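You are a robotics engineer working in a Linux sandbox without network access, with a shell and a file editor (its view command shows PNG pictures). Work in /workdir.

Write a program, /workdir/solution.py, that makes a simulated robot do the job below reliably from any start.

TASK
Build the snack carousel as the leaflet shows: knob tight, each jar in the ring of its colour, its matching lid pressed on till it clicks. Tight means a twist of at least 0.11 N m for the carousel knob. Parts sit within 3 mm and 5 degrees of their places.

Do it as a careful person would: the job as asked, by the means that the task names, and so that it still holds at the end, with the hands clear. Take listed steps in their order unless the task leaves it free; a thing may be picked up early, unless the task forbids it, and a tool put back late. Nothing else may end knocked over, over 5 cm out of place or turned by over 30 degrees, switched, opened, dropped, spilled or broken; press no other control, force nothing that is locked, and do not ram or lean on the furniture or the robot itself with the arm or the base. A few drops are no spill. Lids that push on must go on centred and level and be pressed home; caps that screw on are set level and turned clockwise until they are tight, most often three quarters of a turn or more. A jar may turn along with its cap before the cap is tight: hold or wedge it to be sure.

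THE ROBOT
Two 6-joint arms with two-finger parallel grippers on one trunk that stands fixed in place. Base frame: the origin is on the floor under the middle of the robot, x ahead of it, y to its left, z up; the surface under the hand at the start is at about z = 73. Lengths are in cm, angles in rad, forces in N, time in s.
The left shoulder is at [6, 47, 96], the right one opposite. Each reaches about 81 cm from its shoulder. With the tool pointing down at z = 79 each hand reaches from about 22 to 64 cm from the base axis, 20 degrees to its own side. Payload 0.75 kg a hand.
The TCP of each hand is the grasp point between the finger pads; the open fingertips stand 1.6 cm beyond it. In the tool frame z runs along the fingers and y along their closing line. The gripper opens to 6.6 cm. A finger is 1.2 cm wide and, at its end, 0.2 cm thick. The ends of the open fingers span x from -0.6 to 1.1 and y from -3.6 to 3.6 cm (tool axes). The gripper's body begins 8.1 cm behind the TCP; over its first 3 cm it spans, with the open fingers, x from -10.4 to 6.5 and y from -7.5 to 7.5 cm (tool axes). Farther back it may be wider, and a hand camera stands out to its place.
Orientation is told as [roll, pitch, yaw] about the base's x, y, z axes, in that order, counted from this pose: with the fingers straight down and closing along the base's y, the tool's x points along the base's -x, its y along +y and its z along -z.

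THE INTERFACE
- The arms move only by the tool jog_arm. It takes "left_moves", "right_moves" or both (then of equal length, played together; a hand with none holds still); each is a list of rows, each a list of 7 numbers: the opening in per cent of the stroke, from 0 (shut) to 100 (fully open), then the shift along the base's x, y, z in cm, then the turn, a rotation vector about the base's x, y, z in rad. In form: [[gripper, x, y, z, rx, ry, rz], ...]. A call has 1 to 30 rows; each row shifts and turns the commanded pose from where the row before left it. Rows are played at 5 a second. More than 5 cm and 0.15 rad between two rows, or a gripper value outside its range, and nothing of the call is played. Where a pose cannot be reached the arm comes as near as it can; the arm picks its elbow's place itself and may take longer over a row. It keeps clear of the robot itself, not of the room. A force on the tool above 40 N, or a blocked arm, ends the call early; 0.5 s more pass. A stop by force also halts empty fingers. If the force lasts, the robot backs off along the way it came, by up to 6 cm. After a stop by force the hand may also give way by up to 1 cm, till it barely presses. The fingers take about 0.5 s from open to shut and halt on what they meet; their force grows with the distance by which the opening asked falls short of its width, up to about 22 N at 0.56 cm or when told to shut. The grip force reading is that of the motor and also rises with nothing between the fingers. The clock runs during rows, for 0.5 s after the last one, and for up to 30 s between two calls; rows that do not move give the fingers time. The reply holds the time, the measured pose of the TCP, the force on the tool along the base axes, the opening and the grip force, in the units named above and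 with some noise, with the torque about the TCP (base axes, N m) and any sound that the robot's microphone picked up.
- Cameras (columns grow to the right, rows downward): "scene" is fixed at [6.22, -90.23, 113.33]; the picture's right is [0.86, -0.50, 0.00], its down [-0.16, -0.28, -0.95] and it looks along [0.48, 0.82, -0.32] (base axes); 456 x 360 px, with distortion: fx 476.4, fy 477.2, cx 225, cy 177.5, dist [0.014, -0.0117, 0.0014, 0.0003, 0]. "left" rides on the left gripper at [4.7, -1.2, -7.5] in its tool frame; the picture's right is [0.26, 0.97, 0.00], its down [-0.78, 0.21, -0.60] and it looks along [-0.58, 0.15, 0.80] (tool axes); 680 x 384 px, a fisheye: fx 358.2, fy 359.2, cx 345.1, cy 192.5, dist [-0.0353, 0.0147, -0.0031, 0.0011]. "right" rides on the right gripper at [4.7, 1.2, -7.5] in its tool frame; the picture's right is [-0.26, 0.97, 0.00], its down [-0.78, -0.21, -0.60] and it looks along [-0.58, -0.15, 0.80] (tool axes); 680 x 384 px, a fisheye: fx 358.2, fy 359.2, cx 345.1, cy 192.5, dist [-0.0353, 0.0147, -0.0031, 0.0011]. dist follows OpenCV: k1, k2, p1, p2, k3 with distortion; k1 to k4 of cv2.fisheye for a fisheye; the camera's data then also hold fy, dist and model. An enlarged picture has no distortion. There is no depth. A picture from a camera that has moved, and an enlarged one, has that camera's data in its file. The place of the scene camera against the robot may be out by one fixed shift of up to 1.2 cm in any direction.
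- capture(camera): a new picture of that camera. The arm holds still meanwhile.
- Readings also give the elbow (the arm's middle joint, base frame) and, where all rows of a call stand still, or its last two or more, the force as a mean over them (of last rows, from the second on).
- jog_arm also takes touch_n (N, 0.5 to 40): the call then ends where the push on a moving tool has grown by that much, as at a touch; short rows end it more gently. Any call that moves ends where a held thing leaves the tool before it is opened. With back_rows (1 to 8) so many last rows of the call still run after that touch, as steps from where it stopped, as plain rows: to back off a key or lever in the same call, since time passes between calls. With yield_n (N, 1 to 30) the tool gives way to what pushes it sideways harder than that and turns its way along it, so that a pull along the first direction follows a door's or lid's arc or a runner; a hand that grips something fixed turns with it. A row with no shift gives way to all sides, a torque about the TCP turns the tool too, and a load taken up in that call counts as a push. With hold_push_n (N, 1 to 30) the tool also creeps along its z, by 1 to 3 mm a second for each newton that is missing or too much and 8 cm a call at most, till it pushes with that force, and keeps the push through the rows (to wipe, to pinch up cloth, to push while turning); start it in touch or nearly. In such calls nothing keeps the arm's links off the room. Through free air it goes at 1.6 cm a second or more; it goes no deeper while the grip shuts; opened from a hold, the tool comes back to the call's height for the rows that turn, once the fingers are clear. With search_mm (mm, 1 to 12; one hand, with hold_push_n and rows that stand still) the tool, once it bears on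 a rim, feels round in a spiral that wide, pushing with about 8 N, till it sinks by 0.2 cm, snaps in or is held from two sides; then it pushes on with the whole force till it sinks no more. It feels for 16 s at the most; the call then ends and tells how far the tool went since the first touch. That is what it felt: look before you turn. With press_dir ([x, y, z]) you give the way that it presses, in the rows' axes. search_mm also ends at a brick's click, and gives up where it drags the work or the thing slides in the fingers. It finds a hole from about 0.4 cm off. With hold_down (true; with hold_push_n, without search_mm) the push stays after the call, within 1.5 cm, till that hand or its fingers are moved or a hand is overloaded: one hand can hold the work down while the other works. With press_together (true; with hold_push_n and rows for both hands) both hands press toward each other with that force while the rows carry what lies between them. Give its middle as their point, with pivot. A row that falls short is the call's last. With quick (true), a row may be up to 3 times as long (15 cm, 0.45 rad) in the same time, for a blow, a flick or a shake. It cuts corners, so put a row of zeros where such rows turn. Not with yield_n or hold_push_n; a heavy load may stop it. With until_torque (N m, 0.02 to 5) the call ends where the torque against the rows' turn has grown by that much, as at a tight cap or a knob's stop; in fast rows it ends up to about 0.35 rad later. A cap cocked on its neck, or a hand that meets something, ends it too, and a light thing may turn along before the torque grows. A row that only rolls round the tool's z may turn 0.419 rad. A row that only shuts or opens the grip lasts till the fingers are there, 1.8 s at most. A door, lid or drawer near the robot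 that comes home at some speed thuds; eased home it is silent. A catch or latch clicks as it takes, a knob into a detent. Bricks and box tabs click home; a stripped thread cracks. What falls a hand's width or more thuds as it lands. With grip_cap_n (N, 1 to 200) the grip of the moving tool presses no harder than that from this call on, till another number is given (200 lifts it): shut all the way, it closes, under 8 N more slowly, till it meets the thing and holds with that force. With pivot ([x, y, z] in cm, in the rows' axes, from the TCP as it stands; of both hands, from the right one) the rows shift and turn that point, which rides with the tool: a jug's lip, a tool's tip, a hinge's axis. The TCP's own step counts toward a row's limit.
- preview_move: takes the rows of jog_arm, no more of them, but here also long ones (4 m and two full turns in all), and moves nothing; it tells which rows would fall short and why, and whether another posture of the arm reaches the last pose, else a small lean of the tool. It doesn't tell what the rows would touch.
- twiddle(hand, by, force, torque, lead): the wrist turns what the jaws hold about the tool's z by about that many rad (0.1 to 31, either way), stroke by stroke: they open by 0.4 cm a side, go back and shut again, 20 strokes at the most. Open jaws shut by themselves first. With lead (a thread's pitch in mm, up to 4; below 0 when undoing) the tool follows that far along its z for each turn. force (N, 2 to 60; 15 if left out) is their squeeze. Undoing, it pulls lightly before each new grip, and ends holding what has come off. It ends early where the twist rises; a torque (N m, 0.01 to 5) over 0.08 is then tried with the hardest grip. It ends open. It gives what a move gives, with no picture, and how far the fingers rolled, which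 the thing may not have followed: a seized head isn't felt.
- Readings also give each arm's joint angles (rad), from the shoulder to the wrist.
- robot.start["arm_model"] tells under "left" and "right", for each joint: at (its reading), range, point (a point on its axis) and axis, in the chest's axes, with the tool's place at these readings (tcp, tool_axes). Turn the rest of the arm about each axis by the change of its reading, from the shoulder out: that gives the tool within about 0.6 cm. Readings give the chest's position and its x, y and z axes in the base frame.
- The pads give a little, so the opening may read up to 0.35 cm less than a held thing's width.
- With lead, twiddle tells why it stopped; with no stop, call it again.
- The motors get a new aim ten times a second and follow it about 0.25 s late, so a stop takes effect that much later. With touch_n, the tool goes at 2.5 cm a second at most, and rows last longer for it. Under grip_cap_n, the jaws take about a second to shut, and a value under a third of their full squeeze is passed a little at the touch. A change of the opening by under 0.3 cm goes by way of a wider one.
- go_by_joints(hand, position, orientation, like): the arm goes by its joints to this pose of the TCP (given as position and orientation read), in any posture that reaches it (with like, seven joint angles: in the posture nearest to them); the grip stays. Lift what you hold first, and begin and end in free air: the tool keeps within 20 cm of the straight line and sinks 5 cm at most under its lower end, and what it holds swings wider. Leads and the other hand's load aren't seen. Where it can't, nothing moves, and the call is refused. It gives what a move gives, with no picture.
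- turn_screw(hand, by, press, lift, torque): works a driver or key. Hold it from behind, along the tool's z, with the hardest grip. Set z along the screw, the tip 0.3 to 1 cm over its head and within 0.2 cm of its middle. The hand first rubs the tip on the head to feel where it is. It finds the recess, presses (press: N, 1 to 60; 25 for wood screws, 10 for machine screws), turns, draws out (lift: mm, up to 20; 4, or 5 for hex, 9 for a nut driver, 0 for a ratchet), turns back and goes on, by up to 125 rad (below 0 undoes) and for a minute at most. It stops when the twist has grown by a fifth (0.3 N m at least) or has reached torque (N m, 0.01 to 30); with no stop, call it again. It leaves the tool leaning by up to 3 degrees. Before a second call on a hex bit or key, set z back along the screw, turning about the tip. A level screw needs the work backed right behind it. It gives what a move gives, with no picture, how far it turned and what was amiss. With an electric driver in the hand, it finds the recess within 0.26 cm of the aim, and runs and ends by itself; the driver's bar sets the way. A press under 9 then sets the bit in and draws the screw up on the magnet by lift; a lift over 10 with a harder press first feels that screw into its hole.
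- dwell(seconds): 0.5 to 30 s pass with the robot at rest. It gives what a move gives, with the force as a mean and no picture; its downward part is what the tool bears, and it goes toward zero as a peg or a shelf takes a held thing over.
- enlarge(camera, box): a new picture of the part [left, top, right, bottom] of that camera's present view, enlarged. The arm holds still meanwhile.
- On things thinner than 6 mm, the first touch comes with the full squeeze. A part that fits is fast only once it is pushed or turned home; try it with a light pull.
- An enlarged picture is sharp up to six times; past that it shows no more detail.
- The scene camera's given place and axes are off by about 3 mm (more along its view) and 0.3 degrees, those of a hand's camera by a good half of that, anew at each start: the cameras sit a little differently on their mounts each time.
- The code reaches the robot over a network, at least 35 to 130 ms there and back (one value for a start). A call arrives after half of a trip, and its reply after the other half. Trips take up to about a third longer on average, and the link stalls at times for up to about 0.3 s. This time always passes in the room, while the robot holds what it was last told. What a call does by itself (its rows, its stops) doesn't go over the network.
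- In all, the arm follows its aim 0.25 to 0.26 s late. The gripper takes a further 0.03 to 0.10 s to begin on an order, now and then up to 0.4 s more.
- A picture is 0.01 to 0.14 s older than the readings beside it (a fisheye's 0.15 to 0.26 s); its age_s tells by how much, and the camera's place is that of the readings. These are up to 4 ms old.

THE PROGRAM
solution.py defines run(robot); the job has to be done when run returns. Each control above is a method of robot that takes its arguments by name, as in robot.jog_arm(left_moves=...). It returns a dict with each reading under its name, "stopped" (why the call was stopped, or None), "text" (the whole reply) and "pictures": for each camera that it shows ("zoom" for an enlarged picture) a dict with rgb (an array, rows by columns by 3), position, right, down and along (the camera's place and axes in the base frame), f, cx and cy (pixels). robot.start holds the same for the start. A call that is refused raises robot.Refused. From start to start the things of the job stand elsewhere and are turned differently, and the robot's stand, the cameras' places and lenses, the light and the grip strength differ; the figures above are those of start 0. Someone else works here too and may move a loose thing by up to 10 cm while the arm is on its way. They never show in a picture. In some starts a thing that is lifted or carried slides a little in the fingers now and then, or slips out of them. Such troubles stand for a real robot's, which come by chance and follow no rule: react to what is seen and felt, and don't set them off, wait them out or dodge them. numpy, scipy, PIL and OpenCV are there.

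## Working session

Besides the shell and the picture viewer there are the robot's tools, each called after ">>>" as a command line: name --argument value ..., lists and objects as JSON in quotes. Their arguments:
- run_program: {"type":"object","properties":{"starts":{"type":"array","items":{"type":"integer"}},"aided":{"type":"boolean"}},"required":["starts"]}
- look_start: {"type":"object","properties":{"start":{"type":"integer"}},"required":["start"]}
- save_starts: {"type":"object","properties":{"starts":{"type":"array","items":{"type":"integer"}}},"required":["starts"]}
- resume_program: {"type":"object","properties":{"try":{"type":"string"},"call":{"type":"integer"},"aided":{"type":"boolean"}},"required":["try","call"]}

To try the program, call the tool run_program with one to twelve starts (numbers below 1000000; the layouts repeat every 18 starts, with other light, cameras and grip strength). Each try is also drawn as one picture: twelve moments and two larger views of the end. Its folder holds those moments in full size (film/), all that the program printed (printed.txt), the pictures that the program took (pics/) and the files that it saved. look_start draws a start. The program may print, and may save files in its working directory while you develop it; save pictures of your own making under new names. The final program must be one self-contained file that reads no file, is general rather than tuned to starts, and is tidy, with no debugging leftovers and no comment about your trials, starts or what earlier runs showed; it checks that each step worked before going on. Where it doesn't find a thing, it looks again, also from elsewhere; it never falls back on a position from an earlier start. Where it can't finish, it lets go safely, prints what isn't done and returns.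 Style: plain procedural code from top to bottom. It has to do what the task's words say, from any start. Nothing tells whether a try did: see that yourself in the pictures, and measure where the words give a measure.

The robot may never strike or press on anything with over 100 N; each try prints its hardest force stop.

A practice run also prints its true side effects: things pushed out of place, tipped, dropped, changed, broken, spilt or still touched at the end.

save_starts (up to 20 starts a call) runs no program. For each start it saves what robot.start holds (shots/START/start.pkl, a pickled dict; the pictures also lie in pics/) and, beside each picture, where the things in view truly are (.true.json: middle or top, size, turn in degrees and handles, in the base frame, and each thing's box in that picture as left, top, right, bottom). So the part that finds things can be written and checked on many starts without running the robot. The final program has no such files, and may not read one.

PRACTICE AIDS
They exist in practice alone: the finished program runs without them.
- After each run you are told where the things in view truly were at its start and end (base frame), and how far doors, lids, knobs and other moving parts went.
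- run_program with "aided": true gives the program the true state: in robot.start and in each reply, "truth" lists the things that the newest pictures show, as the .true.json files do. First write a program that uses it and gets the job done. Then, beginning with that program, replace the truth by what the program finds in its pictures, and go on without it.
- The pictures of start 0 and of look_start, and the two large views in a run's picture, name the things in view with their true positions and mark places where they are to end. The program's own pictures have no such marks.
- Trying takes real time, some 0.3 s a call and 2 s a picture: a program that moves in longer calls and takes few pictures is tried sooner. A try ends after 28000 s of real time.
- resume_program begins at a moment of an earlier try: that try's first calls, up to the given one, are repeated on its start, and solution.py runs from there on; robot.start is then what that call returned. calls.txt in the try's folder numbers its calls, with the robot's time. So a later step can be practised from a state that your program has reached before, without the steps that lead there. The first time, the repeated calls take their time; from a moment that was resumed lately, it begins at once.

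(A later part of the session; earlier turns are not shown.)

```bash
cd /workdir && cat src/01_head.py src/04b_finding.py
```

```text
"""Builds the snack carousel: bearing ring, turntable, column, knob, five jars, five lids.

The hand cameras find each part by its colour and fit its outline. One Kalman filter keeps the
poses of the parts together with the errors of both arms, so that each picture also calibrates
the arm that took it. Lengths are in cm, angles in rad.
"""
from contextlib import suppress

import cv2
import numpy as np
from numpy.linalg import inv, norm
from scipy.spatial.transform import Rotation

DEGREE = np.pi / 180
AHEAD, LEFT, UP = np.eye(3)
OVERTURNED = np.diag([-1.0, 1, -1, 1])

# The arms.
JOINTS = [0, 1, 3, 4, 5, 6]
UPPER_ARM, FOREARM, HAND_LENGTH = np.array([5.955, 0, 30]), 30.0, 19.98
TOOL_IN_HAND = np.array([[0, 0, 1.0], [0, 1, 0], [-1, 0, 0]])
TOOL_DOWN = OVERTURNED[:3, :3]
WEIGHTS = np.array([6, 6.5, 3.5])                         # N, at the elbow, the wrist and the tool
SOFTNESS = np.array([20, 3.3, 3.1, 14, 12, 20]) / 1000    # how far a joint gives for each N m
STICKING = np.array([5.2, 2.2, 2.2, 1.5, 2, 4]) / 1000    # how far friction holds it back
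STICKING_UNDER_LOAD = np.array([0, 1.75, 1.9, 0, 0, 0]) / 1000
STROKE, FINGERTIP, PAD_MIDDLE = 6.6, 1.6, 0.3
CAMERA_PLACE = np.array([4.71, 1.25, -7.55])              # on the right tool; the left mirrors it

# The place of work.
TABLE_HEIGHT = 73.0
BOARD = np.array([17.0, 38.0, 0.9])                       # half depth, half width, thickness
LEAFLET = np.array([13.4, 21.0, 26.5])                    # from the middle of its foot to an upper corner
PLINTH_FRONT, PLINTH_TOP = 16.5, 84.0                     # what the arms stand on

# Paints: soft limits (none, full, full, none) of hue, saturation and brightness.
COLOURS = ["red", "yellow", "green", "blue", "purple"]    # the rings, counter-clockwise
PAINTS = {
    "red": ((-22, -12, 11, 17), (.25, .42, 2, 3), (.15, .3, 8, 9)),
    "yellow": ((31, 39, 58, 66), (.44, .54, 2, 3), (.2, .35, 8, 9)),
    "green": ((60, 80, 155, 175), (.12, .22, 2, 3), (.08, .16, 8, 9)),
    "blue": ((202, 212, 243, 255), (.09, .17, 2, 3), (.13, .22, 8, 9)),
    "purple": ((250, 262, 325, 342), (.12, .2, 2, 3), (.1, .2, 8, 9)),
    "brown": ((-10, 4, 26, 32), (.08, .17, .58, .7), (.1, .18, .56, .7)),
    "gold": ((24, 31, 50, 60), (.48, .58, 2, 3), (.1, .2, 8, 9)),
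    "white": ((-99, -98, 458, 459), (-2, -1, .17, .26), (.62, .76, 8, 9)),
    "wood": ((20, 29, 45, 56), (.2, .3, .5, .6), (.3, .45, 8, 9)),
}
YELLOW_IN_GLARE = ((42, 47, 62, 70), (.2, .28, 2, 3), (.6, .75, 8, 9))
WOOD_RGB = np.array([217, 181.5, 130]) / 255

# Each part is a stack of upright drums: x, y, outer radius, inner radius, bottom, top, paint,
# and the edges that show (t top rim, b bottom rim, s sides, h rim of the hole, f its floor).
RING_PLACES = [(7 * np.cos(a), 7 * np.sin(a)) for a in np.arange(5) * 72 * DEGREE]
SHAPES = {
    "base": [(0, 0, 8.5, 0, 0.1, 0.8, "brown", "tb"), (0, 0, 4.5, 0, 0.8, 1.6, "brown", ""),
             (0, 0, 0.5, 0, 1.9, 12.65, None, "s"), (0, 0, 0.39, 0, 12.65, 14.15, None, "s")],
    "bearing": [(0, 0, 2.43, 0.55, 0.8, 0.85, "white", "th"), (0, 0, 2.43, 0.55, 0.03, 0.8, None, "bs")],
    "turntable": [(0, 0, 10.44, 0, 0.05, 0.5, None, "tb"), (0, 0, 1.41, 0.54, 0.5, 3.9, None, "tsh")]
    + [(x, y, 3.12, 2.9, 0.5, 1.41, colour, "tbshf") for (x, y), colour in zip(RING_PLACES, COLOURS)],
    "column": [(0, 0, 1.2, 0.63, 0.05, 5.96, "gold", "tbsh")],
    "knob": [(0, 0, 1.2, 0, 0, 1.83, "gold", "bs"), (0, 0, 1.67, 0, 1.83, 2.55, "gold", "tbs"),
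             (0, 0, 1.32, 0, 2.55, 3.1, "gold", "t")],
    "jar": [(0, 0, 2.7, 2.6, 0.1, 2.55, "own", "tbs"), (0, 0, 2.7, 2.5, 5.5, 5.9, "own", "tb"),
            (0, 0, 2.3, 0, 0.1, 6.4, None, ""), (0, 0, 2.6, 2.6, 0, 7.0, None, "")],
    "lid": [(0, 0, 2.9, 0, 0.05, 1.17, "own", "tbs"), (0, 0, 0.89, 0, 1.3, 2.55, "own", "ts")],
}
TALL = ["jar", "column", "knob"]                          # these may come to lie on their sides
LEAST_WORTH = {"base": .3, "turntable": .25, "bearing": .35, "column": .3, "knob": .3, "jar": .25, "lid": .4}

# Where each part is pinched: how high on its axis, how far behind the fingertips, and its width there.
GRIPS = {"bearing": (0.65, 0.3, 4.8), "turntable": (2.7, 1.0, 2.76), "column": (4.4, 1.0, 2.36),
         "knob": (2.15, 0.8, 3.2), "jar": (4.6, 1.2, 5.4), "lid": (2.0, 0.35, 1.78)}
FAR_JAR_GRIPS = [(5.5, 0.7), (5.8, 0.2)]
AZIMUTHS = np.arange(-180, 180, 10) * DEGREE
LEANS = np.r_[0:71:5, 90:131:20, -130:-49:20] * DEGREE    # against its axis; the last ones are for fallen parts
STAND_OFF, HOVER = 6.0, 1.6

# How high each part sits on its carrier, and how far above that it first meets it.
SEATS = {"bearing": (1.9, 12.3), "turntable": (2.8, 11.4), "column": (6.7, 7.5), "knob": (12.85, 1.35),
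         "jar": (0.5, 0.9), "lid": (6.05, 0.95)}
SPINDLE_SHOULDER, THREAD_START, PITCH = 12.65, 13.6, 0.125
TIGHT, IDLE_TWIST = 0.11, 0.12                            # N m: what is asked, and what the joints alone read

# Poses from which the right hand overlooks the table (x, y, z, azimuth, lean); the left mirrors them.
LOOKOUTS = [(24, -25, 103, 5, -8), (27, -9, 102, 25, -8), (25, -44, 102, 5, -5),
            (45, -28, 100, 0, 0), (43, -46, 100, 20, 15), (42, -14, 101, -10, 20),
            (42, -30, 100, 150, -5), (30, -14, 100, -55, -5), (28, -42, 98, 65, -5), (50, -48, 97, 55, 10)]
PARKED = 2

STEPS = [["bearing"], ["turntable"], ["column"], ["knob"],
         [f"{colour} jar" for colour in COLOURS], [f"{colour} lid" for colour in COLOURS]]
TRIES = 9

# The filter's numbers for one arm, and how little is known of them at first.
OFFSETS, SHIFT, MOUNT, PLAY = slice(0, 6), slice(6, 9), slice(9, 15), slice(15, 21)
ARM_DOUBT = np.r_[np.array([.9, .7, .7, 2.5, 2.5, 2.5]) * DEGREE, [.9] * 3, [.19] * 3, [.004] * 3, [.0007] * 6]
ARM_DRIFT = np.r_[np.array([.01, .02, .02, .05, .05, .05]) * DEGREE, [.01] * 3, [0] * 12]


class Record:
    """A plain bundle of named values."""

    def __init__(self, **values):
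        self.__dict__.update(values)


class Setback(Exception):
    """A step did not work out as planned."""


# ---------------------------------------------------------- finding things

def beyond_board(job, place):
    """How far outside the board's edge a place lies, and the way outward."""
    board = where(job, job.things["board"])
    local = (inv(board) @ np.r_[place, 1])[:2]
    beyond = np.abs(local) - BOARD[:2]
    outward = np.sign(local) * (np.maximum(beyond, 0) + 1e-3 * (beyond == beyond.max()))
    return box_distance(beyond), board[:3, :2] @ unit(outward)


def stances(job, thing, place):
    """The poses in which the thing can stand near this place, each with its doubt."""
    beyond, outward = beyond_board(job, place)
    radius = thing.drums[0, 2]
    found = []
    if beyond < 1.5:
        found.append((make_pose([*place[:2], TABLE_HEIGHT + BOARD[2]]), doubt_of(1.5, 0.01, 0.06, 0.1)))
    if beyond > radius - 1.5:
        found.append((make_pose([*place[:2], TABLE_HEIGHT]), doubt_of(1.5, 0.01, 0.06, 0.1)))
    if -2 < beyond < radius + 1.5 and radius > 2:
        slant = BOARD[2] / (radius + np.clip(beyond, 0, radius))
        pose = make_pose([*place[:2], TABLE_HEIGHT + radius * slant], turn(slant * np.cross(UP, outward)))
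        found.append((pose, doubt_of(1.5, 0.06, 0.2, 0.1)))
    return found


def fallen_stances(job, thing, place):
    """The thing on its side, pointing every way, and on its head."""
    radius, height = size_of(thing)
    spot = make_pose([*place[:2], TABLE_HEIGHT + BOARD[2] * (beyond_board(job, place)[0] < 0)])
    on_side = make_pose(radius * UP, turn(np.pi / 2 * LEFT)) @ raised(-height / 2)
    doubt = doubt_of(1.5, 0.25 if thing.kind == "knob" else 0.05, 0.2, 0.4)
    found = [(spot @ spun(angle) @ on_side, doubt) for angle in np.arange(6) * np.pi / 3]
    return found + [(spot @ raised(height) @ OVERTURNED, doubt_of(1.5, 0.01, 0.1, 0.1))] * (thing.kind != "column")


def patches(job, picture, paint, height, least_area):
    """Where, at this height over the table, patches of a paint lie that no known thing explains."""
    mask = (picture.paints[list(PAINTS).index(paint)] > 0.5) & picture.open
    mask = cv2.morphologyEx(mask.astype(np.uint8), cv2.MORPH_CLOSE, np.ones((5, 5)))
    _, _, stats, middles = cv2.connectedComponentsWithStats(mask)
    camera = camera_of(picture.arm, job.state)
    rays = rays_through(picture, middles[1:])
    distances = (camera[2, 3] - TABLE_HEIGHT - 0.6 - height) / np.maximum(-rays @ camera[2, :3], 0.01)
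    places = carry(camera, rays * distances[:, None])
    areas = stats[1:, cv2.CC_STAT_AREA] * (distances / picture.focal[0]) ** 2
    keep = (areas > least_area) & (np.abs(places[:, :2] - [52, 0]) < [32.5, 61]).all(1)
    keep &= ~behind([pair for pair in others_in(job, picture, None) if size_of(pair[0])[0] < 5], 200 * rays, 0)
    keep &= distance_to_leaflet(job, np.linspace(camera[:3, 3], places, 20)).min(0) > -1
    return places[keep][np.argsort(-areas[keep])[:4]]


def guesses(job, picture, thing, fallen):
    """Poses in the room, with their doubts, where the thing might be."""
    if thing.kind == "turntable":
        rings = [(np.r_[spot, 0], place) for spot, colour in zip(RING_PLACES, COLOURS)
                 for place in patches(job, picture, colour, 1, 1)]
        found = []
        for i, (spot, place) in enumerate(rings):
            for other_spot, other_place in rings[:i]:
                if abs(norm(place - other_place) / (norm(spot - other_spot) + 1e-6) - 1) < 0.2:
                    yaw = spun(heading(place - other_place) - heading(spot - other_spot))
                    middle = (place + other_place - yaw[:3, :3] @ (spot + other_spot)) / 2
                    votes = sum(max(2.5 - norm(middle + yaw[:3, :3] @ s - p), 0) for s, p in rings)
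                    found += [(votes, pose @ yaw, doubt) for pose, doubt in stances(job, thing, middle)]
        return [guess[1:] for guess in sorted(found, key=lambda guess: -guess[0])[:2]]
    height = {"jar": 3, "column": 3, "knob": 2}.get(thing.kind, 1)
    places = patches(job, picture, thing.paints[0], height, 40 if thing.kind == "base" else 2)
    return [guess for place in places for guess in (fallen_stances if fallen else stances)(job, thing, place)]


def carousel_top(job):
    return job.things["turntable" if job.things["turntable"].done else "base"]


def perches(job, picture, thing):
    """How the thing may have landed on the carousel, on its seat or beside it: poses, doubts and carriers."""
    top, (carrier, seat) = carousel_top(job), seat_of(job, thing)
    if thing.kind == "turntable":
        propped = doubt_of(1.5, 0.1, 0.7, 0.1)
        return [(raised(1) @ pose, propped, top) for pose, _ in guesses(job, picture, thing, False)]
    middle = where(job, top)[:3, 3] + 1.2 * UP
    rise = middle[2] - TABLE_HEIGHT - BOARD[2]
    found = [(seat, doubt_of(0.6, 0.08, 0.4), carrier)]
    for place in patches(job, picture, thing.paints[0], rise + 2, 2):
        if norm((place - middle)[:2]) < size_of(top)[0] + 1:
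            found.append((make_pose([*place[:2], middle[2]]), doubt_of(2, 0.06, 0.3), top))
            found += [(raised(rise - 0.3) @ pose, doubt_of(1.5, 0.2, 0.4, 0.4), top)
                      for pose, _ in fallen_stances(job, thing, place) if thing.kind in TALL]
    return found


def middle_of(thing, pose):
    return pose[:3, 3] + pose[:3, 2] * size_of(thing)[1] / 2


def worth_of(thing, match, fit):
    """How surely this is the thing: its paints and edges agree, a lid is plain and snacks are lumpy."""
    limits = {"lid": ([0.62, 0.8], [0.5, 1]), "jar": ([0.72, 0.88], [1, 0.2])}.get(thing.kind, ([0], [1]))
    return match.score * fit.score * np.interp(match.evenness, *limits)


def try_guess(job, picture, thing, pose, doubt, carrier=None):
    """Fits the thing near a guessed pose, and keeps the place as a hunch. Gives the fit with its worth, or None."""
    camera = camera_of(picture.arm, job.state)
    others, expected = others_in(job, picture, thing), inv(camera) @ pose
    spread = turned_spread(camera[:3, :3].T, np.maximum(doubt, doubt_of(0.25, 0.015)))
    match = match_shape(picture, others, thing, expected, spread)
    in_view = match.shown > 0.85 if carrier else match.whole > (0.75 if size_of(thing)[0] < 5 else 0.45)
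    plain = in_view and match.score > 0.3
    fit = fit_outline(job, picture, others, thing, match.pose, expected, spread, 4) if plain else None
    if fit:
        fit.thing, fit.guess, fit.doubt, fit.carrier, fit.match = thing, pose, doubt, carrier, match
        fit.place = middle_of(thing, camera @ fit.pose)
        oddness = (tilt_of(pose) > 1) * (0.03 if thing.known else 0.1)
        fit.worth = match.score * fit.score if carrier else worth_of(thing, match, fit) - oddness
    thing.hunches.append((max(fit.worth if fit else 0, 0.2 * match.score), middle_of(thing, camera @ match.pose)))
    return fit


def is_taken(job, thing, place):
    """Whether another thing is known to stand at this place."""
    return any(norm((middle_of(other, where(job, other)) - place)[:2]) < size_of(other)[0] + size_of(thing)[0] - 1
               for other in job.things.values() if not is_lost(other) and other is not thing and other.kind != "board"
               and (other.carrier is None or other.done and thing.kind != "base"))


def candidates(job, picture, thing):
    """Fits of the thing wherever its paint shows: upright and, unless one of those is sure, as it may have fallen."""
    fits = [try_guess(job, picture, thing, *guess) for guess in guesses(job, picture, thing, False)]
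    if is_lost(thing) and not any(fit and fit.worth > 0.55 for fit in fits):
        if thing.kind in TALL:
            fits += [try_guess(job, picture, thing, *guess) for guess in guesses(job, picture, thing, True)]
        if thing.lifted:
            fits += [try_guess(job, picture, thing, *guess) for guess in perches(job, picture, thing)]
    return filter(None, fits)


def search(job, picture, things):
    """Looks for these things all over the picture. Takes in those that show more plainly than before."""
    fits = [fit for thing in things for fit in candidates(job, picture, thing)]
    found = []
    for fit in sorted(fits, key=lambda fit: -fit.worth):
        thing = fit.thing
        least = 0.42 if fit.carrier else max(LEAST_WORTH[thing.kind], 0 if is_lost(thing) else thing.worth + 0.04)
        if fit.worth > least and thing.name not in found and (fit.carrier or not is_taken(job, thing, fit.place)):
            pose = make_pose((fit.place - middle_of(thing, fit.guess)) * [1, 1, 0]) @ fit.guess
            near_edge = -2 < beyond_board(job, pose[:3, 3])[0] < thing.drums[0, 2] + 1
            put(job, thing, None, pose, fit.doubt + near_edge * doubt_of(0, 0.06 * (thing.drums[0, 2] > 2), 0.4))
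            take_in(job, picture, thing, fit)
            if fit.carrier:
                hand_over(job, thing, fit.carrier, doubt_of(0.1, 0.03))
            thing.worth = fit.worth
            found.append(thing.name)
    return found


def fit_near(job, picture, thing, doubt, paint_weight, wanted):
    """Fits a known thing near where it should be. Gives the match and the fit, each None if there is none."""
    expected, spread = expect(job, picture, thing, doubt)
    unsure, small = np.sqrt(np.trace(spread[:3, :3])), size_of(thing)[0] < 5
    if unsure > 2 and not (thing.kind == "board" or wanted and thing.carrier) or (
            small and expected[2, 3] < 0.2 * norm(expected[:3, 3])):
        return None, None
    others = others_in(job, picture, thing)
    match = match_shape(picture, others, thing, expected, 2 * spread + np.diag(doubt_of(0.07, 0.003) ** 2),
                        9 if unsure > 0.7 or wanted else 6, paint_weight)
    by_edges = match.shown < 0.25
    if by_edges and thing is not picture.arm.held and (unsure > 0.7 or small and not wanted):
        return None, None
    if thing.kind == "turntable" and thing.done:
        others = [(other, match.pose @ inv(expected) @ pose if other.done else pose) for other, pose in others]
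    fit = fit_outline(job, picture, others, thing, match.pose, expected, spread, 12 if unsure > 2 else 4)
    painted = not by_edges and (match.score > 0.2 or wanted and match.cover > 0.6)
    least = 0.3 if painted else 0.42 if by_edges or thing is picture.arm.held else 0.55 if wanted else 1
    if not fit or fit.surprise > 30 or fit.score < max(least, 0.48 * (unsure > 2 and wanted)):
        return match, None
    fit.doubt, fit.match = doubt, match
    return match, fit


def track(job, picture, thing, doubts=()):
    """Finds a known thing again, with the best of these doubts. Tells whether it did; None if it is out of view."""
    close = thing.carrier is not None and norm(seen_pose(picture, thing, job.state)[:3, 3]) < 20
    tries = [fit_near(job, picture, thing, doubt, weight, bool(doubts))
             for doubt in doubts or [0.0] for weight in ([1, 0.25] if doubts or close else [1])]
    if thing.kind == "turntable" and thing.done and not any(fit and fit.score > 0.54 for _, fit in tries):
        tries.append(fit_near(job, picture, thing, doubt_of(0.6, 0.01, 0, 0.15), 1, True))
    fits = [fit for _, fit in tries if fit]
    if not fits:
        match = tries[0][0]
        return False if match and (min(match.shown, match.whole) > 0.7 or doubts and match.shown > 0.25) else None
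    fit = max(fits, key=lambda fit: fit.score + 0.3 * fit.match.cover - 0.003 * fit.surprise - 0.07 * norm(fit.doubt))
    loosen(job, loose_slot(thing), fit.doubt)
    take_in(job, picture, thing, fit)
    if fit.match.whole > 0.75:
        thing.worth = max(thing.worth, worth_of(thing, fit.match, fit))
    return True


def is_lost(thing):
    return not thing.known or thing.misses > 0


def lose(job, thing):
    """Notes that the thing has to be looked for, beginning under where it was."""
    put(job, thing, None, make_pose([*where(job, thing)[:2, 3], TABLE_HEIGHT + BOARD[2]]), doubt_of(5, 0))
    thing.misses, thing.done = 1, False


def note_rest(job, thing):
    """A thing that stands clear of the board's edge is level, on the board or on the table."""
    pose = where(job, thing)
    beyond = beyond_board(job, pose[:3, 3])[0]
    if tilt_of(pose) < 0.12 and not -1.2 < beyond < thing.drums[0, 2] + 0.5:
        floor = TABLE_HEIGHT + BOARD[2] * (beyond < 0)
        if abs(pose[2, 3] - floor) < 0.6:
            believe(job, lambda state: pose_of(thing, state)[..., [0, 1, 2], [2, 2, 3]] - [0, 0, floor],
                    [0.002, 0.002, 0.03])
            thing.resting = True


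def note_leaflet(job, picture):
    """Votes for each place of the leaflet behind the board by how much brighter it is within its edges than beyond."""
    stands = grid(BOARD[0] + np.arange(1, 9, 0.3), np.arange(-13, 13, 0.5), [-BOARD[2]], np.arange(-0.16, 0.17, 0.02))
    poses = make_pose(stands[:, :3]) @ spun(stands[:, 3])
    corners = LEAFLET * [[1, -1, 1], [0, -1, 0], [0, 1, 0], [1, 1, 1]]
    rim, along = segments(list(zip(corners, corners[1:])), 2)
    inward = 0.35 * np.cross(along, unit(np.cross(LEAFLET, LEFT)))
    seen = seen_pose(picture, job.things["board"], job.state) @ poses
    within, beyond = (cells_of(picture, carry(seen, points)) for points in (rim + inward, rim - inward))
    contrast = np.clip(5 - 5 * (picture.value[beyond] + 0.01) / (picture.value[within] + 0.01), -1, 1)
    job.leaflet_votes += (contrast * picture.open[within] * picture.open[beyond]).sum(1)
    if job.leaflet_votes.max() > len(rim):
        job.leaflet = poses[job.leaflet_votes.argmax()]


def fit_fingers(job, picture, arm):
    """Finds the open fingers in the picture, which tells how the camera sits on the hand."""
    expected, spread = expect(job, picture, arm)
    unsure = np.sqrt(spread[0, 0])
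    shifts = unsure * grid(*[[0, -1.7, 1.7] if unsure > 0.05 else [0]] * 3)
    fits = [fit_outline(job, picture, [], arm, pose, expected, spread, 50 * unsure)
            for pose in make_pose(shifts) @ expected]
    fit = max(filter(None, fits), key=lambda fit: fit.score)
    if fit.score > 0.78:
        take_in(job, picture, arm, fit)


def study(job, arm, shot, wanted=None, doubts=(0.0,)):
    """Takes in a picture: tracks the known things, the wanted one most keenly, and searches for the lost ones."""
    tool = reported_camera(shot) @ inv(arm.camera)
    arm.camera_shifts.append((tool - links(arm, arm.joints)[2])[:3, 3])
    refine_joints(arm, make_pose(-np.median(arm.camera_shifts, 0)) @ tool)
    forget(job, arm.slot[PLAY], ARM_DOUBT[PLAY])
    loosen(job, arm.slot, ARM_DRIFT)
    picture = new_picture(job, arm, shot)
    if arm.opening > STROKE - 0.05:
        fit_fingers(job, picture, arm)
    seen = []
    for thing in sorted(job.things.values(), key=lambda thing: thing is not arm.held):
        found = track(job, picture, thing, doubts if thing is wanted else ()) if thing.known else None
        if found is not None:
            thing.misses = 0 if found or thing.carrier or thing.kind == "board" else thing.misses + 1
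            seen += [thing.name] * found
    if np.trace(expect(job, picture, job.things["board"])[1][:3, :3]) < 1.5:
        if job.surveying:
            note_leaflet(job, picture)
        for kinds in (["base", "turntable"], ["lid", "jar"], ["bearing", "column", "knob"]):
            things = [thing for thing in job.things.values() if thing.kind in kinds and not thing.carrier
                      and (is_lost(thing) or job.surveying and thing.worth < 0.55)]
            seen += search(job, picture, things)
    for thing in map(job.things.get, seen):
        if thing.carrier is None and not thing.resting:
            note_rest(job, thing)
    job.carousel_seen |= any(name == "base" or job.things[name].done for name in seen)
    return seen


def look(job, arm, wanted=None, doubts=(0.0,)):
    """Takes a picture with this hand's camera. Gives the names of the things seen."""
    return study(job, arm, job.robot.capture(camera=arm.name)["pictures"][arm.name], wanted, doubts)
```

```bash
cd /workdir && cat src/07_skills.py
```

```text
# ----------------------------------------------------------- looking round

def lookout(arm, number):
    x, y, z, azimuth, lean = LOOKOUTS[number]
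    return leaning([x, y * arm.sign, z], azimuth * DEGREE * arm.sign, lean * DEGREE)


def park(job, arm):
    if norm((where(job, arm) - lookout(arm, PARKED))[:3, 3]) > 6:
        travel(job, arm, lookout(arm, PARKED))


def make_way_for(job, arm):
    for other in job.arms.values():
        if other is not arm:
            park(job, other)


def look_from(job, arm, pose, wanted=None):
    make_way_for(job, arm)
    travel(job, arm, pose)
    if arm.grip < 100:
        set_grip(job, arm, STROKE)
    return look(job, arm, wanted)


def view(job, arm, thing, distance=20, used=()):
    place = middle_of(thing, where(job, thing))
    return look_from(job, arm, viewpoint(job, arm, thing, place, distance, used), thing)


def look_round(job, thing, place):
    """Looks for a lost thing round this place, from up to three sides."""
    arm, used = job.arms["left" if place[1] > 0 else "right"], []
    for distance in (27, 20, 27):
        if is_lost(thing):
            used.append(viewpoint(job, arm, thing, place, distance, used))
            look_from(job, arm, used[-1])


def find(job, thing):
    """Looks for a lost thing: round where it was, where something like it showed, and all over the table."""
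    outlooks = [(arm, lookout(arm, number)) for arm in arms_for(job, thing)[::-1] for number in range(len(LOOKOUTS))]
    hunches, visited = [], []
    if thing.known:
        hunches, thing.hunches = [(1, middle_of(thing, where(job, thing)))], []
    job.surveying = True
    while is_lost(thing) and outlooks:
        hunches += [(worth, place) for worth, place in thing.hunches if worth > 0.08 + 0.02 * len(visited)
                    and (thing.lifted and worth > 0.28 or not is_taken(job, thing, place))
                    and all(norm(place - other) > 4 for other in visited)]
        with suppress(Setback):
            if hunches:
                visited.append(max(hunches, key=lambda hunch: hunch[0])[1])
                look_round(job, thing, visited[-1])
            else:
                look_from(job, *outlooks.pop())
        hunches = []
    job.surveying = False


def survey(job):
    """Looks over the table with both hands, till every part has been seen."""
    left, right = job.arms.values()
    job.surveying = True
    for arm, numbers in ((right, [0, 1, 5, 3, 4, 2]), (left, [0, 2, 3, 1])):
        for number in numbers:
            with suppress(Setback):
                look_from(job, arm, lookout(arm, number))
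    for thing in job.things.values():
        find(job, thing)
    if is_lost(job.things["base"]):
        raise Setback("the base is nowhere to be seen")


def note_touch(job):
    """Whatever touches the carousel may shift the base, and rock or turn what rides on it."""
    play = {"base": doubt_of(0.08, 0, 0), "turntable": doubt_of(0.03, 0.02, 0.03, 0.05),
            "column": doubt_of(0.02, 0.005, 0.03), "jar": doubt_of(0.03, 0.003, 0.01)}
    for thing in job.things.values():
        if thing.kind in play and (thing.done or thing.kind == "base"):
            loosen(job, thing.slot, play[thing.kind])


def see(job, arm, thing, *doubts):
    """Looks at the thing, allowing for each of these doubts about where it is."""
    if thing.name not in look(job, arm, thing, doubts):
        raise Setback(f"the {thing.name} is not where it should be")


# -------------------------------------------------- taking and setting down

def set_grip(job, arm, width):
    arm.grip = min(100 * width / STROKE, 100)
    for _ in range(3):
        before = arm.opening
        play(job, arm, [arm.aim] * 2)
        if abs(arm.opening - min(width, STROKE)) < 0.15 or abs(arm.opening - before) < 0.05 or arm.squeeze > 12:
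            return


def back_off(job, arm):
    glide(job, arm, backed_off(aimed_pose(job, arm)), 0.5)


def take(job, arm, thing, way):
    """Looks closely at the thing, pinches it and lifts it."""
    width, planned = thing.width, where(job, thing)
    thing.sides_tried.append(way[0])
    make_way_for(job, arm)
    if abs(way[1]) > 32 * DEGREE and thing.name not in view(job, arm, thing):
        raise Setback(f"the {thing.name} is not where it should be")
    arm.grip = min(100 * (width + 1.4) / STROKE, 100)
    travel(job, arm, backed_off(grip_at(thing, where(job, thing), *way)))
    see(job, arm, thing, doubt_of(0.4, 0, 0) if thing.resting else doubt_of(0.4, 0.06, 0.2))
    costs = grip_costs(job, arm, thing, where(job, thing), 3, 1.4)
    if norm((where(job, thing) - planned)[:3, 2:] * [6, 1]) > 1.5 or costs[LEANS == way[1], AZIMUTHS == way[0]] > 9:
        raise Setback(f"the {thing.name} stands otherwise than planned")
    glide(job, arm, backed_off(grip_at(thing, where(job, thing), *way), 0.45))
    see(job, arm, thing, doubt_of(0.05, 0, 0))
    if norm((where(job, thing) - planned)[:3, 3]) > 1.8:
        raise Setback(f"the {thing.name} has been moved")
    glide(job, arm, grip_at(thing, where(job, thing), *way), 0.25)
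    settle(job, arm, grip_at(thing, where(job, thing), *way), 0.13, 0.2)
    set_grip(job, arm, 0)
    if not -0.5 < arm.opening - width < 0.3:
        set_grip(job, arm, width + 1.4)
        raise Setback(f"the fingers missed the {thing.name}")
    hand_over(job, thing, arm, doubt_of(0.12, 0.02))
    pinched = raised(thing.pinch[0])
    believe(job, lambda state: (nudge(thing.anchor, state[..., thing.slot]) @ pinched)[..., 1:2, 3], 0.04)
    arm.held, thing.lifted, job.carousel_seen = thing, True, False
    glide(job, arm, raised(2.5) @ aimed_pose(job, arm))


def holding_at(job, arm, pose, azimuth):
    """The tool's pose, from this azimuth, that gives the held thing this place and axis."""
    tool = inv(where(job, arm.held)) @ where(job, arm)
    return unspun(pose) @ spun(azimuth - azimuth_of(tool)) @ tool


def see_in_hand(job, arm):
    """Between the fingers a thing may slide or swing, but hardly move along their closing line."""
    see(job, arm, arm.held, *[np.array([slide, 0.03, slide, 0.01 + swing / 8, swing, 0.01 + swing / 8])
                              for slide, swing in ((0.06, 0.02), (0.3, 0.15), (0.8, 0.04), (0.8, 0.35))])


def let_go(job, arm, carrier):
    thing, arm.held = arm.held, None
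    hand_over(job, thing, carrier, doubt_of(0.15, 0.03, 0.3))
    set_grip(job, arm, thing.width + 0.8)
    back_off(job, arm)


def held_back(job, arm):
    """How far the tool has stayed above where it was sent."""
    return (where(job, arm) - aimed_pose(job, arm))[2, 3]


def set_aside(job, arm):
    """Puts the held thing on a free spot of the board."""
    pose, azimuth = free_spot(job, arm, arm.held)
    make_way_for(job, arm)
    travel(job, arm, holding_at(job, arm, raised(3) @ pose, azimuth))
    loosen(job, arm.held.slot, doubt_of(0.2, 0.05))
    look(job, arm)
    for height in (0.9, 0.4, 0, -0.4):
        glide(job, arm, holding_at(job, arm, raised(height) @ pose, azimuth), 0.2, height > 0.5)
        if held_back(job, arm) > 0.3 + height / 4:
            break
    let_go(job, arm, None)


# ---------------------------------------------------------- fitting the parts

def over_seat(job, arm, height, azimuth):
    return holding_at(job, arm, seat_of(job, arm.held)[1] @ raised(height), azimuth)


def misfit(job, thing):
    """How far the thing is beside its seat, how far above it, and how much it is tilted against it."""
    pose = inv(seat_of(job, thing)[1]) @ where(job, thing)
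    return norm(pose[:2, 3]), pose[2, 3], tilt_of(pose)


def bring_over(job, arm, azimuth):
    """Holds the thing just over where it meets its carrier, after a look at both."""
    entry = SEATS[arm.held.kind][1]
    make_way_for(job, arm)
    travel(job, arm, over_seat(job, arm, entry + HOVER, azimuth))
    see_in_hand(job, arm)
    glide(job, arm, over_seat(job, arm, entry + 0.8, azimuth))
    see_in_hand(job, arm)
    if not job.carousel_seen and arm.held.kind != "turntable":
        raise Setback("the carousel is not where it was")
    settle(job, arm, over_seat(job, arm, entry + 0.45, azimuth), 0.09, 0.45)


def ease_down(job, arm, azimuth, bottom):
    """Lowers the held thing in short steps. Where it catches, it tries again a little to the side."""
    height = top = SEATS[arm.held.kind][1] + 0.4
    for number in range(7):
        shift = spun(2.4 * number) @ make_pose(0.1 * np.sqrt(number) * AHEAD) @ spun(-2.4 * number)
        if number:
            height = min(height + held_back(job, arm) + 0.4, top)
            glide(job, arm, shift @ over_seat(job, arm, height, azimuth), 0.3, height > top - 0.2)
        sinking = True
        while height > bottom and sinking:
            height, before = max(height - 0.4, bottom), where(job, arm)[2, 3]
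            glide(job, arm, shift @ over_seat(job, arm, height, azimuth), 0.2, False)
            sinking = held_back(job, arm) < 0.4 + 1.5 * (before - where(job, arm)[2, 3])
        if held_back(job, arm) < 0.4:
            break
    note_touch(job)
    see_in_hand(job, arm)
    aside, above, tilt = misfit(job, arm.held)
    if aside > 0.35 or above > bottom + 0.5 or tilt > (0.35 if arm.held.kind == "bearing" else 0.1):
        raise Setback(f"the {arm.held.name} caught on its way down")


def slide_down(job, arm, azimuth):
    """Threads the held part onto the spindle and guides it down till it rests."""
    top = SPINDLE_SHOULDER - 1 - SEATS[arm.held.kind][0]
    ease_down(job, arm, azimuth, top)
    for height in np.linspace(top, 0.1, int(top / 2) + 2)[1:]:
        glide(job, arm, over_seat(job, arm, height, azimuth), 0.3, False)
        if held_back(job, arm) > 0.6:
            break


def drop_into_ring(job, arm, azimuth):
    ease_down(job, arm, azimuth, 0.0)


def press_on(job, arm, azimuth):
    """Sets the held lid on its jar and presses harder and harder till it clicks."""
    lid, job.heard = arm.held, ""
    ease_down(job, arm, azimuth, 0.15)
    for force in range(6, 37, 3):
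        if not clicked(job):
            arm.burden = -force
            play(job, arm, [arm.aim] * 2)
    while arm.burden < 0:
        arm.burden = min(arm.burden + 12, 0)
        play(job, arm, [arm.aim])
    if not clicked(job):
        let_go(job, arm, seat_of(job, lid)[0])
        raise Setback(f"the {lid.name} did not click")


def clicked(job):
    return "snap" in job.heard or "click" in job.heard


def stroke_azimuths(costs):
    """The longest clockwise run of azimuths from which the hand holds the knob with ease."""
    easy = np.flatnonzero(costs < max(costs.min() + 1.2, 2))
    return AZIMUTHS[max(np.split(easy, np.flatnonzero(np.diff(easy) > 1) + 1), key=len)][::-1]


def start_thread(job, arm, azimuths):
    """Sets the held knob level on the spindle and gives it a first stroke, pressing lightly."""
    height = THREAD_START - SEATS["knob"][0]
    ease_down(job, arm, azimuths[0], height)
    follow(job, arm, readings_for(job, arm, over_seat(job, arm, height - 0.2, azimuths)), 0.8, False)


def is_tight(twists):
    """Whether the latest twists pass the idle ones by what is asked; the fewer they are, the more so."""
    return any(np.mean(twists[-count:]) - np.median(twists) > TIGHT + 0.2 / count for count in (1, 2, 4, 8))


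def tighten(job, arm, knob):
    """Turns the knob clockwise, stroke by stroke about one pivot, till it twists back at the hand."""
    costs = grip_costs(job, arm, knob, where(job, knob), 0.5, 2.4)[:9]
    lean = np.argmax([len(stroke_azimuths(row)) for row in costs])
    azimuths = stroke_azimuths(costs[lean])
    if len(azimuths) < 3:
        raise Setback("the hand has no room to turn the knob")
    pivot, twists = make_pose(where(job, knob)[:3, 3]), [IDLE_TWIST] * 12
    make_way_for(job, arm)
    arm.grip = 85
    travel(job, arm, backed_off(grip_at(knob, pivot, azimuths[0], LEANS[lean])))
    for stroke in range(int(10 * 2 * np.pi / np.ptp(azimuths))):
        note_touch(job)
        see(job, arm, knob, doubt_of(0.01, 0, 0.04), doubt_of(0.2, 0.05))
        drift = (where(job, knob) - pivot)[:3, 3]
        pivot[:3, 3] += drift if stroke == 0 or norm(drift[:2]) > 0.5 else drift * UP
        settle(job, arm, grip_at(knob, pivot, azimuths[0], LEANS[lean]), 0.18, 0.3, 2)
        set_grip(job, arm, 0)
        if abs(arm.opening - knob.width) > 0.4:
            raise Setback("the fingers missed the knob")
        step = np.interp(misfit(job, knob)[1], [0.16, 0.4], [0.17, 1.2])
        stops = np.linspace(azimuths[0], azimuths[-1], int(np.ptp(azimuths) / step) + 2)
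        for first, last in zip(stops, stops[1:]):
            tools = raised(-0.08) @ grip_at(knob, pivot, np.linspace(first, last, 8), LEANS[lean])
            follow(job, arm, readings_for(job, arm, tools), 1.2, False)
            twists.append(arm.load[5])
            if is_tight(twists):
                set_grip(job, arm, knob.width + 2.4)
                back_off(job, arm)
                loosen(job, loose_slot(job.things["turntable"]), doubt_of(0.5, 0.02, 0, 0.15))
                return view_carousel(job, arm)
        set_grip(job, arm, knob.width + 2.4)
        knob.anchor = raised(-PITCH * np.ptp(azimuths) / (2 * np.pi)) @ knob.anchor
        follow(job, arm, readings_for(job, arm, grip_at(knob, pivot, azimuths[::-1], LEANS[lean])), 1.3)
    raise Setback("the knob does not get tight")


def check_seated(job, arm, thing):
    """Makes sure, by sight, that the thing sits on its seat."""
    carrier, seat = seat_of(job, thing)
    on_carrier = inv(where(job, carrier)) @ seat @ spun(heading((inv(seat) @ where(job, thing))[:3, 0]))
    put(job, thing, carrier, on_carrier, doubt_of(0.12, 0.03, 0.25, 0.08))
    note_touch(job)
    seen, used = look(job, arm, thing), []
    while thing.name not in seen or np.any(np.abs(misfit(job, thing)) > [0.3, 0.3, 5 * DEGREE]):
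        if len(used) == 2:
            raise Setback(f"the {thing.name} does not sit in its place")
        used.append(where(job, arm))
        loosen(job, thing.slot, doubt_of(0.25, 0.06) * len(used))
        seen = view(job, arm, thing, 18, used)
    believe(job, lambda state: state[..., thing.slot[:5]], doubt_of(0.05, 0.02, 0.04)[:5])
    thing.done = True


def turn_turntable(job, arm, angle):
    """Draws the turntable round with the tips of the shut fingers."""
    turntable = job.things["turntable"]
    goal = heading(where(job, turntable)[:3, 0]) + angle
    make_way_for(job, arm)
    for _ in range(6):
        angle = wrap(goal - heading(where(job, turntable)[:3, 0]))
        if abs(angle) < 0.12:
            return
        tools, swept = plan_sweep(job, arm, angle)
        arm.grip = 2
        travel(job, arm, raised(1.5) @ tools[0])
        look(job, arm)
        for height in np.arange(0, -1.3, -0.3):
            glide(job, arm, raised(height) @ tools[0], 0.3, False)
            if held_back(job, arm) > 0.28:
                break
        follow(job, arm, readings_for(job, arm, raised(height) @ tools), 0.7, False)
        note_turn(turntable, swept)
        note_touch(job)
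        loosen(job, turntable.slot, doubt_of(0, 0.02, 0, 0.1))
        view_carousel(job, arm)
    raise Setback("the turntable does not turn")


def view_carousel(job, arm):
    """Takes a fresh look at the base and what is on it, wherever that has got to."""
    top, used = carousel_top(job), []
    while top.name not in view(job, arm, top, 26, used):
        if len(used) == 3:
            raise Setback("the carousel is not to be seen")
        used.append(where(job, arm))
        loosen(job, loose_slot(top), doubt_of(0.5 if len(used) == 1 else 4, 0, 0, 0.4))


# ----------------------------------------------------------------- the job

def fit_held(job, arm):
    """Brings the held part to its seat and lets go of it there."""
    thing = arm.held
    costs = seat_costs(job, arm, thing)[lean_number(job, arm)]
    if not np.isfinite(costs.min()):
        raise Setback(f"the {thing.name} lies badly in the fingers")
    azimuths = stroke_azimuths(costs) if thing.kind == "knob" else AZIMUTHS[[costs.argmin()]]
    bring_over(job, arm, azimuths[0])
    if thing.kind == "knob":
        start_thread(job, arm, azimuths)
    else:
        {"jar": drop_into_ring, "lid": press_on}.get(thing.kind, slide_down)(job, arm, azimuths[0])
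    let_go(job, arm, seat_of(job, thing)[0])


def fetch(job, waiting):
    """Takes up the handiest waiting part, first any astray on the carousel. One awkward to hold is set aside."""
    for thing in waiting:
        job.at_work = thing
        find(job, thing)
    if all(map(is_lost, waiting)):
        raise Setback(f"the {job.at_work.name} is nowhere to be seen")
    plan, thing = min(((best_plan(job, thing, waiting), thing) for thing in waiting if not is_lost(thing)),
                      key=lambda pair: pair[0].cost + 0.3 * pair[1].setbacks - 12 * bool(pair[1].carrier))
    job.at_work = thing
    if not np.isfinite(plan.cost):
        raise Setback(f"no hand can take the {thing.name}")
    if plan.angle:
        turn_turntable(job, plan.arm, plan.angle)
    take(job, plan.arm, thing, plan.way)
    if plan.in_two_goes:
        set_aside(job, plan.arm)
        thing.setbacks += 1


def busy_arm(job):
    """The arm that holds something, or else the one that moved last."""
    return next((arm for arm in job.arms.values() if arm.held), job.mover)


def advance(job, waiting):
    """Does what comes next for the waiting parts."""
    arm, knob = busy_arm(job), job.things["knob"]
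    if arm.held:
        fit_held(job, arm)
        if job.at_work is not knob:
            check_seated(job, arm, job.at_work)
    elif knob in waiting and knob.carrier is job.things["base"]:
        tighten(job, job.arms["left"], knob)
        check_seated(job, job.arms["left"], knob)
    else:
        fetch(job, waiting)


def recover(job):
    """Frees the fingers after a setback, and takes a fresh look at the carousel and at the part."""
    arm, thing = busy_arm(job), job.at_work
    at_carousel = norm((where(job, arm) - where(job, job.things["base"]))[:2, 3]) < 16
    if arm.held and thing.setbacks % 2 == 0:
        set_aside(job, arm)
    elif arm.held:
        arm, = (other for other in job.arms.values() if other is not arm)
    elif arm.grip == 0:
        set_grip(job, arm, arm.opening + 1)
    if not job.carousel_seen if busy_arm(job).held else at_carousel:
        note_touch(job)
        view_carousel(job, arm)
    used = []
    while not is_lost(thing) and not busy_arm(job).held:
        loosen(job, thing.slot, doubt_of(0.4, 0, 0) if thing.resting else doubt_of(0.4, 0.1))
        if thing.name in view(job, arms_for(job, thing)[0], thing, 22, used):
            break
        used.append(where(job, job.mover))
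        if len(used) == 2 or thing.carrier is job.things["turntable"]:
            lose(job, thing)


def fit_all(job, names):
    """Fits these parts, in any order, and tries again after a setback."""
    things, troubled = [job.things[name] for name in names], False
    while waiting := [thing for thing in things if not thing.done]:
        if any(thing.setbacks >= TRIES for thing in waiting):
            raise Setback(f"the {job.at_work.name} could not be fitted")
        try:
            if troubled:
                recover(job)
            else:
                advance(job, waiting)
            troubled = False
        except Setback as setback:
            print(f"Setback: {setback}.")
            job.at_work.setbacks += 1
            troubled = not troubled


def withdraw(job):
    """Sets down what a hand still holds, and takes both hands clear of the work."""
    for arm in sorted(job.arms.values(), key=lambda arm: arm is not job.mover):
        try:
            if arm.held:
                set_aside(job, arm)
            if arm.grip == 0:
                set_grip(job, arm, arm.opening + 1)
            park(job, arm)
        except Setback as setback:
            print(f"The {arm.name} hand could not withdraw: {setback}.")


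def build(job):
    try:
        survey(job)
        for names in STEPS:
            fit_all(job, names)
    except Setback as setback:
        print(f"Giving up: {setback}.")
    withdraw(job)
    undone = [name for names in STEPS for name in names if not job.things[name].done]
    print(f"Not done: {', '.join(undone)}." if undone else "The carousel is built.")


def run(robot):
    build(new_job(robot))
```

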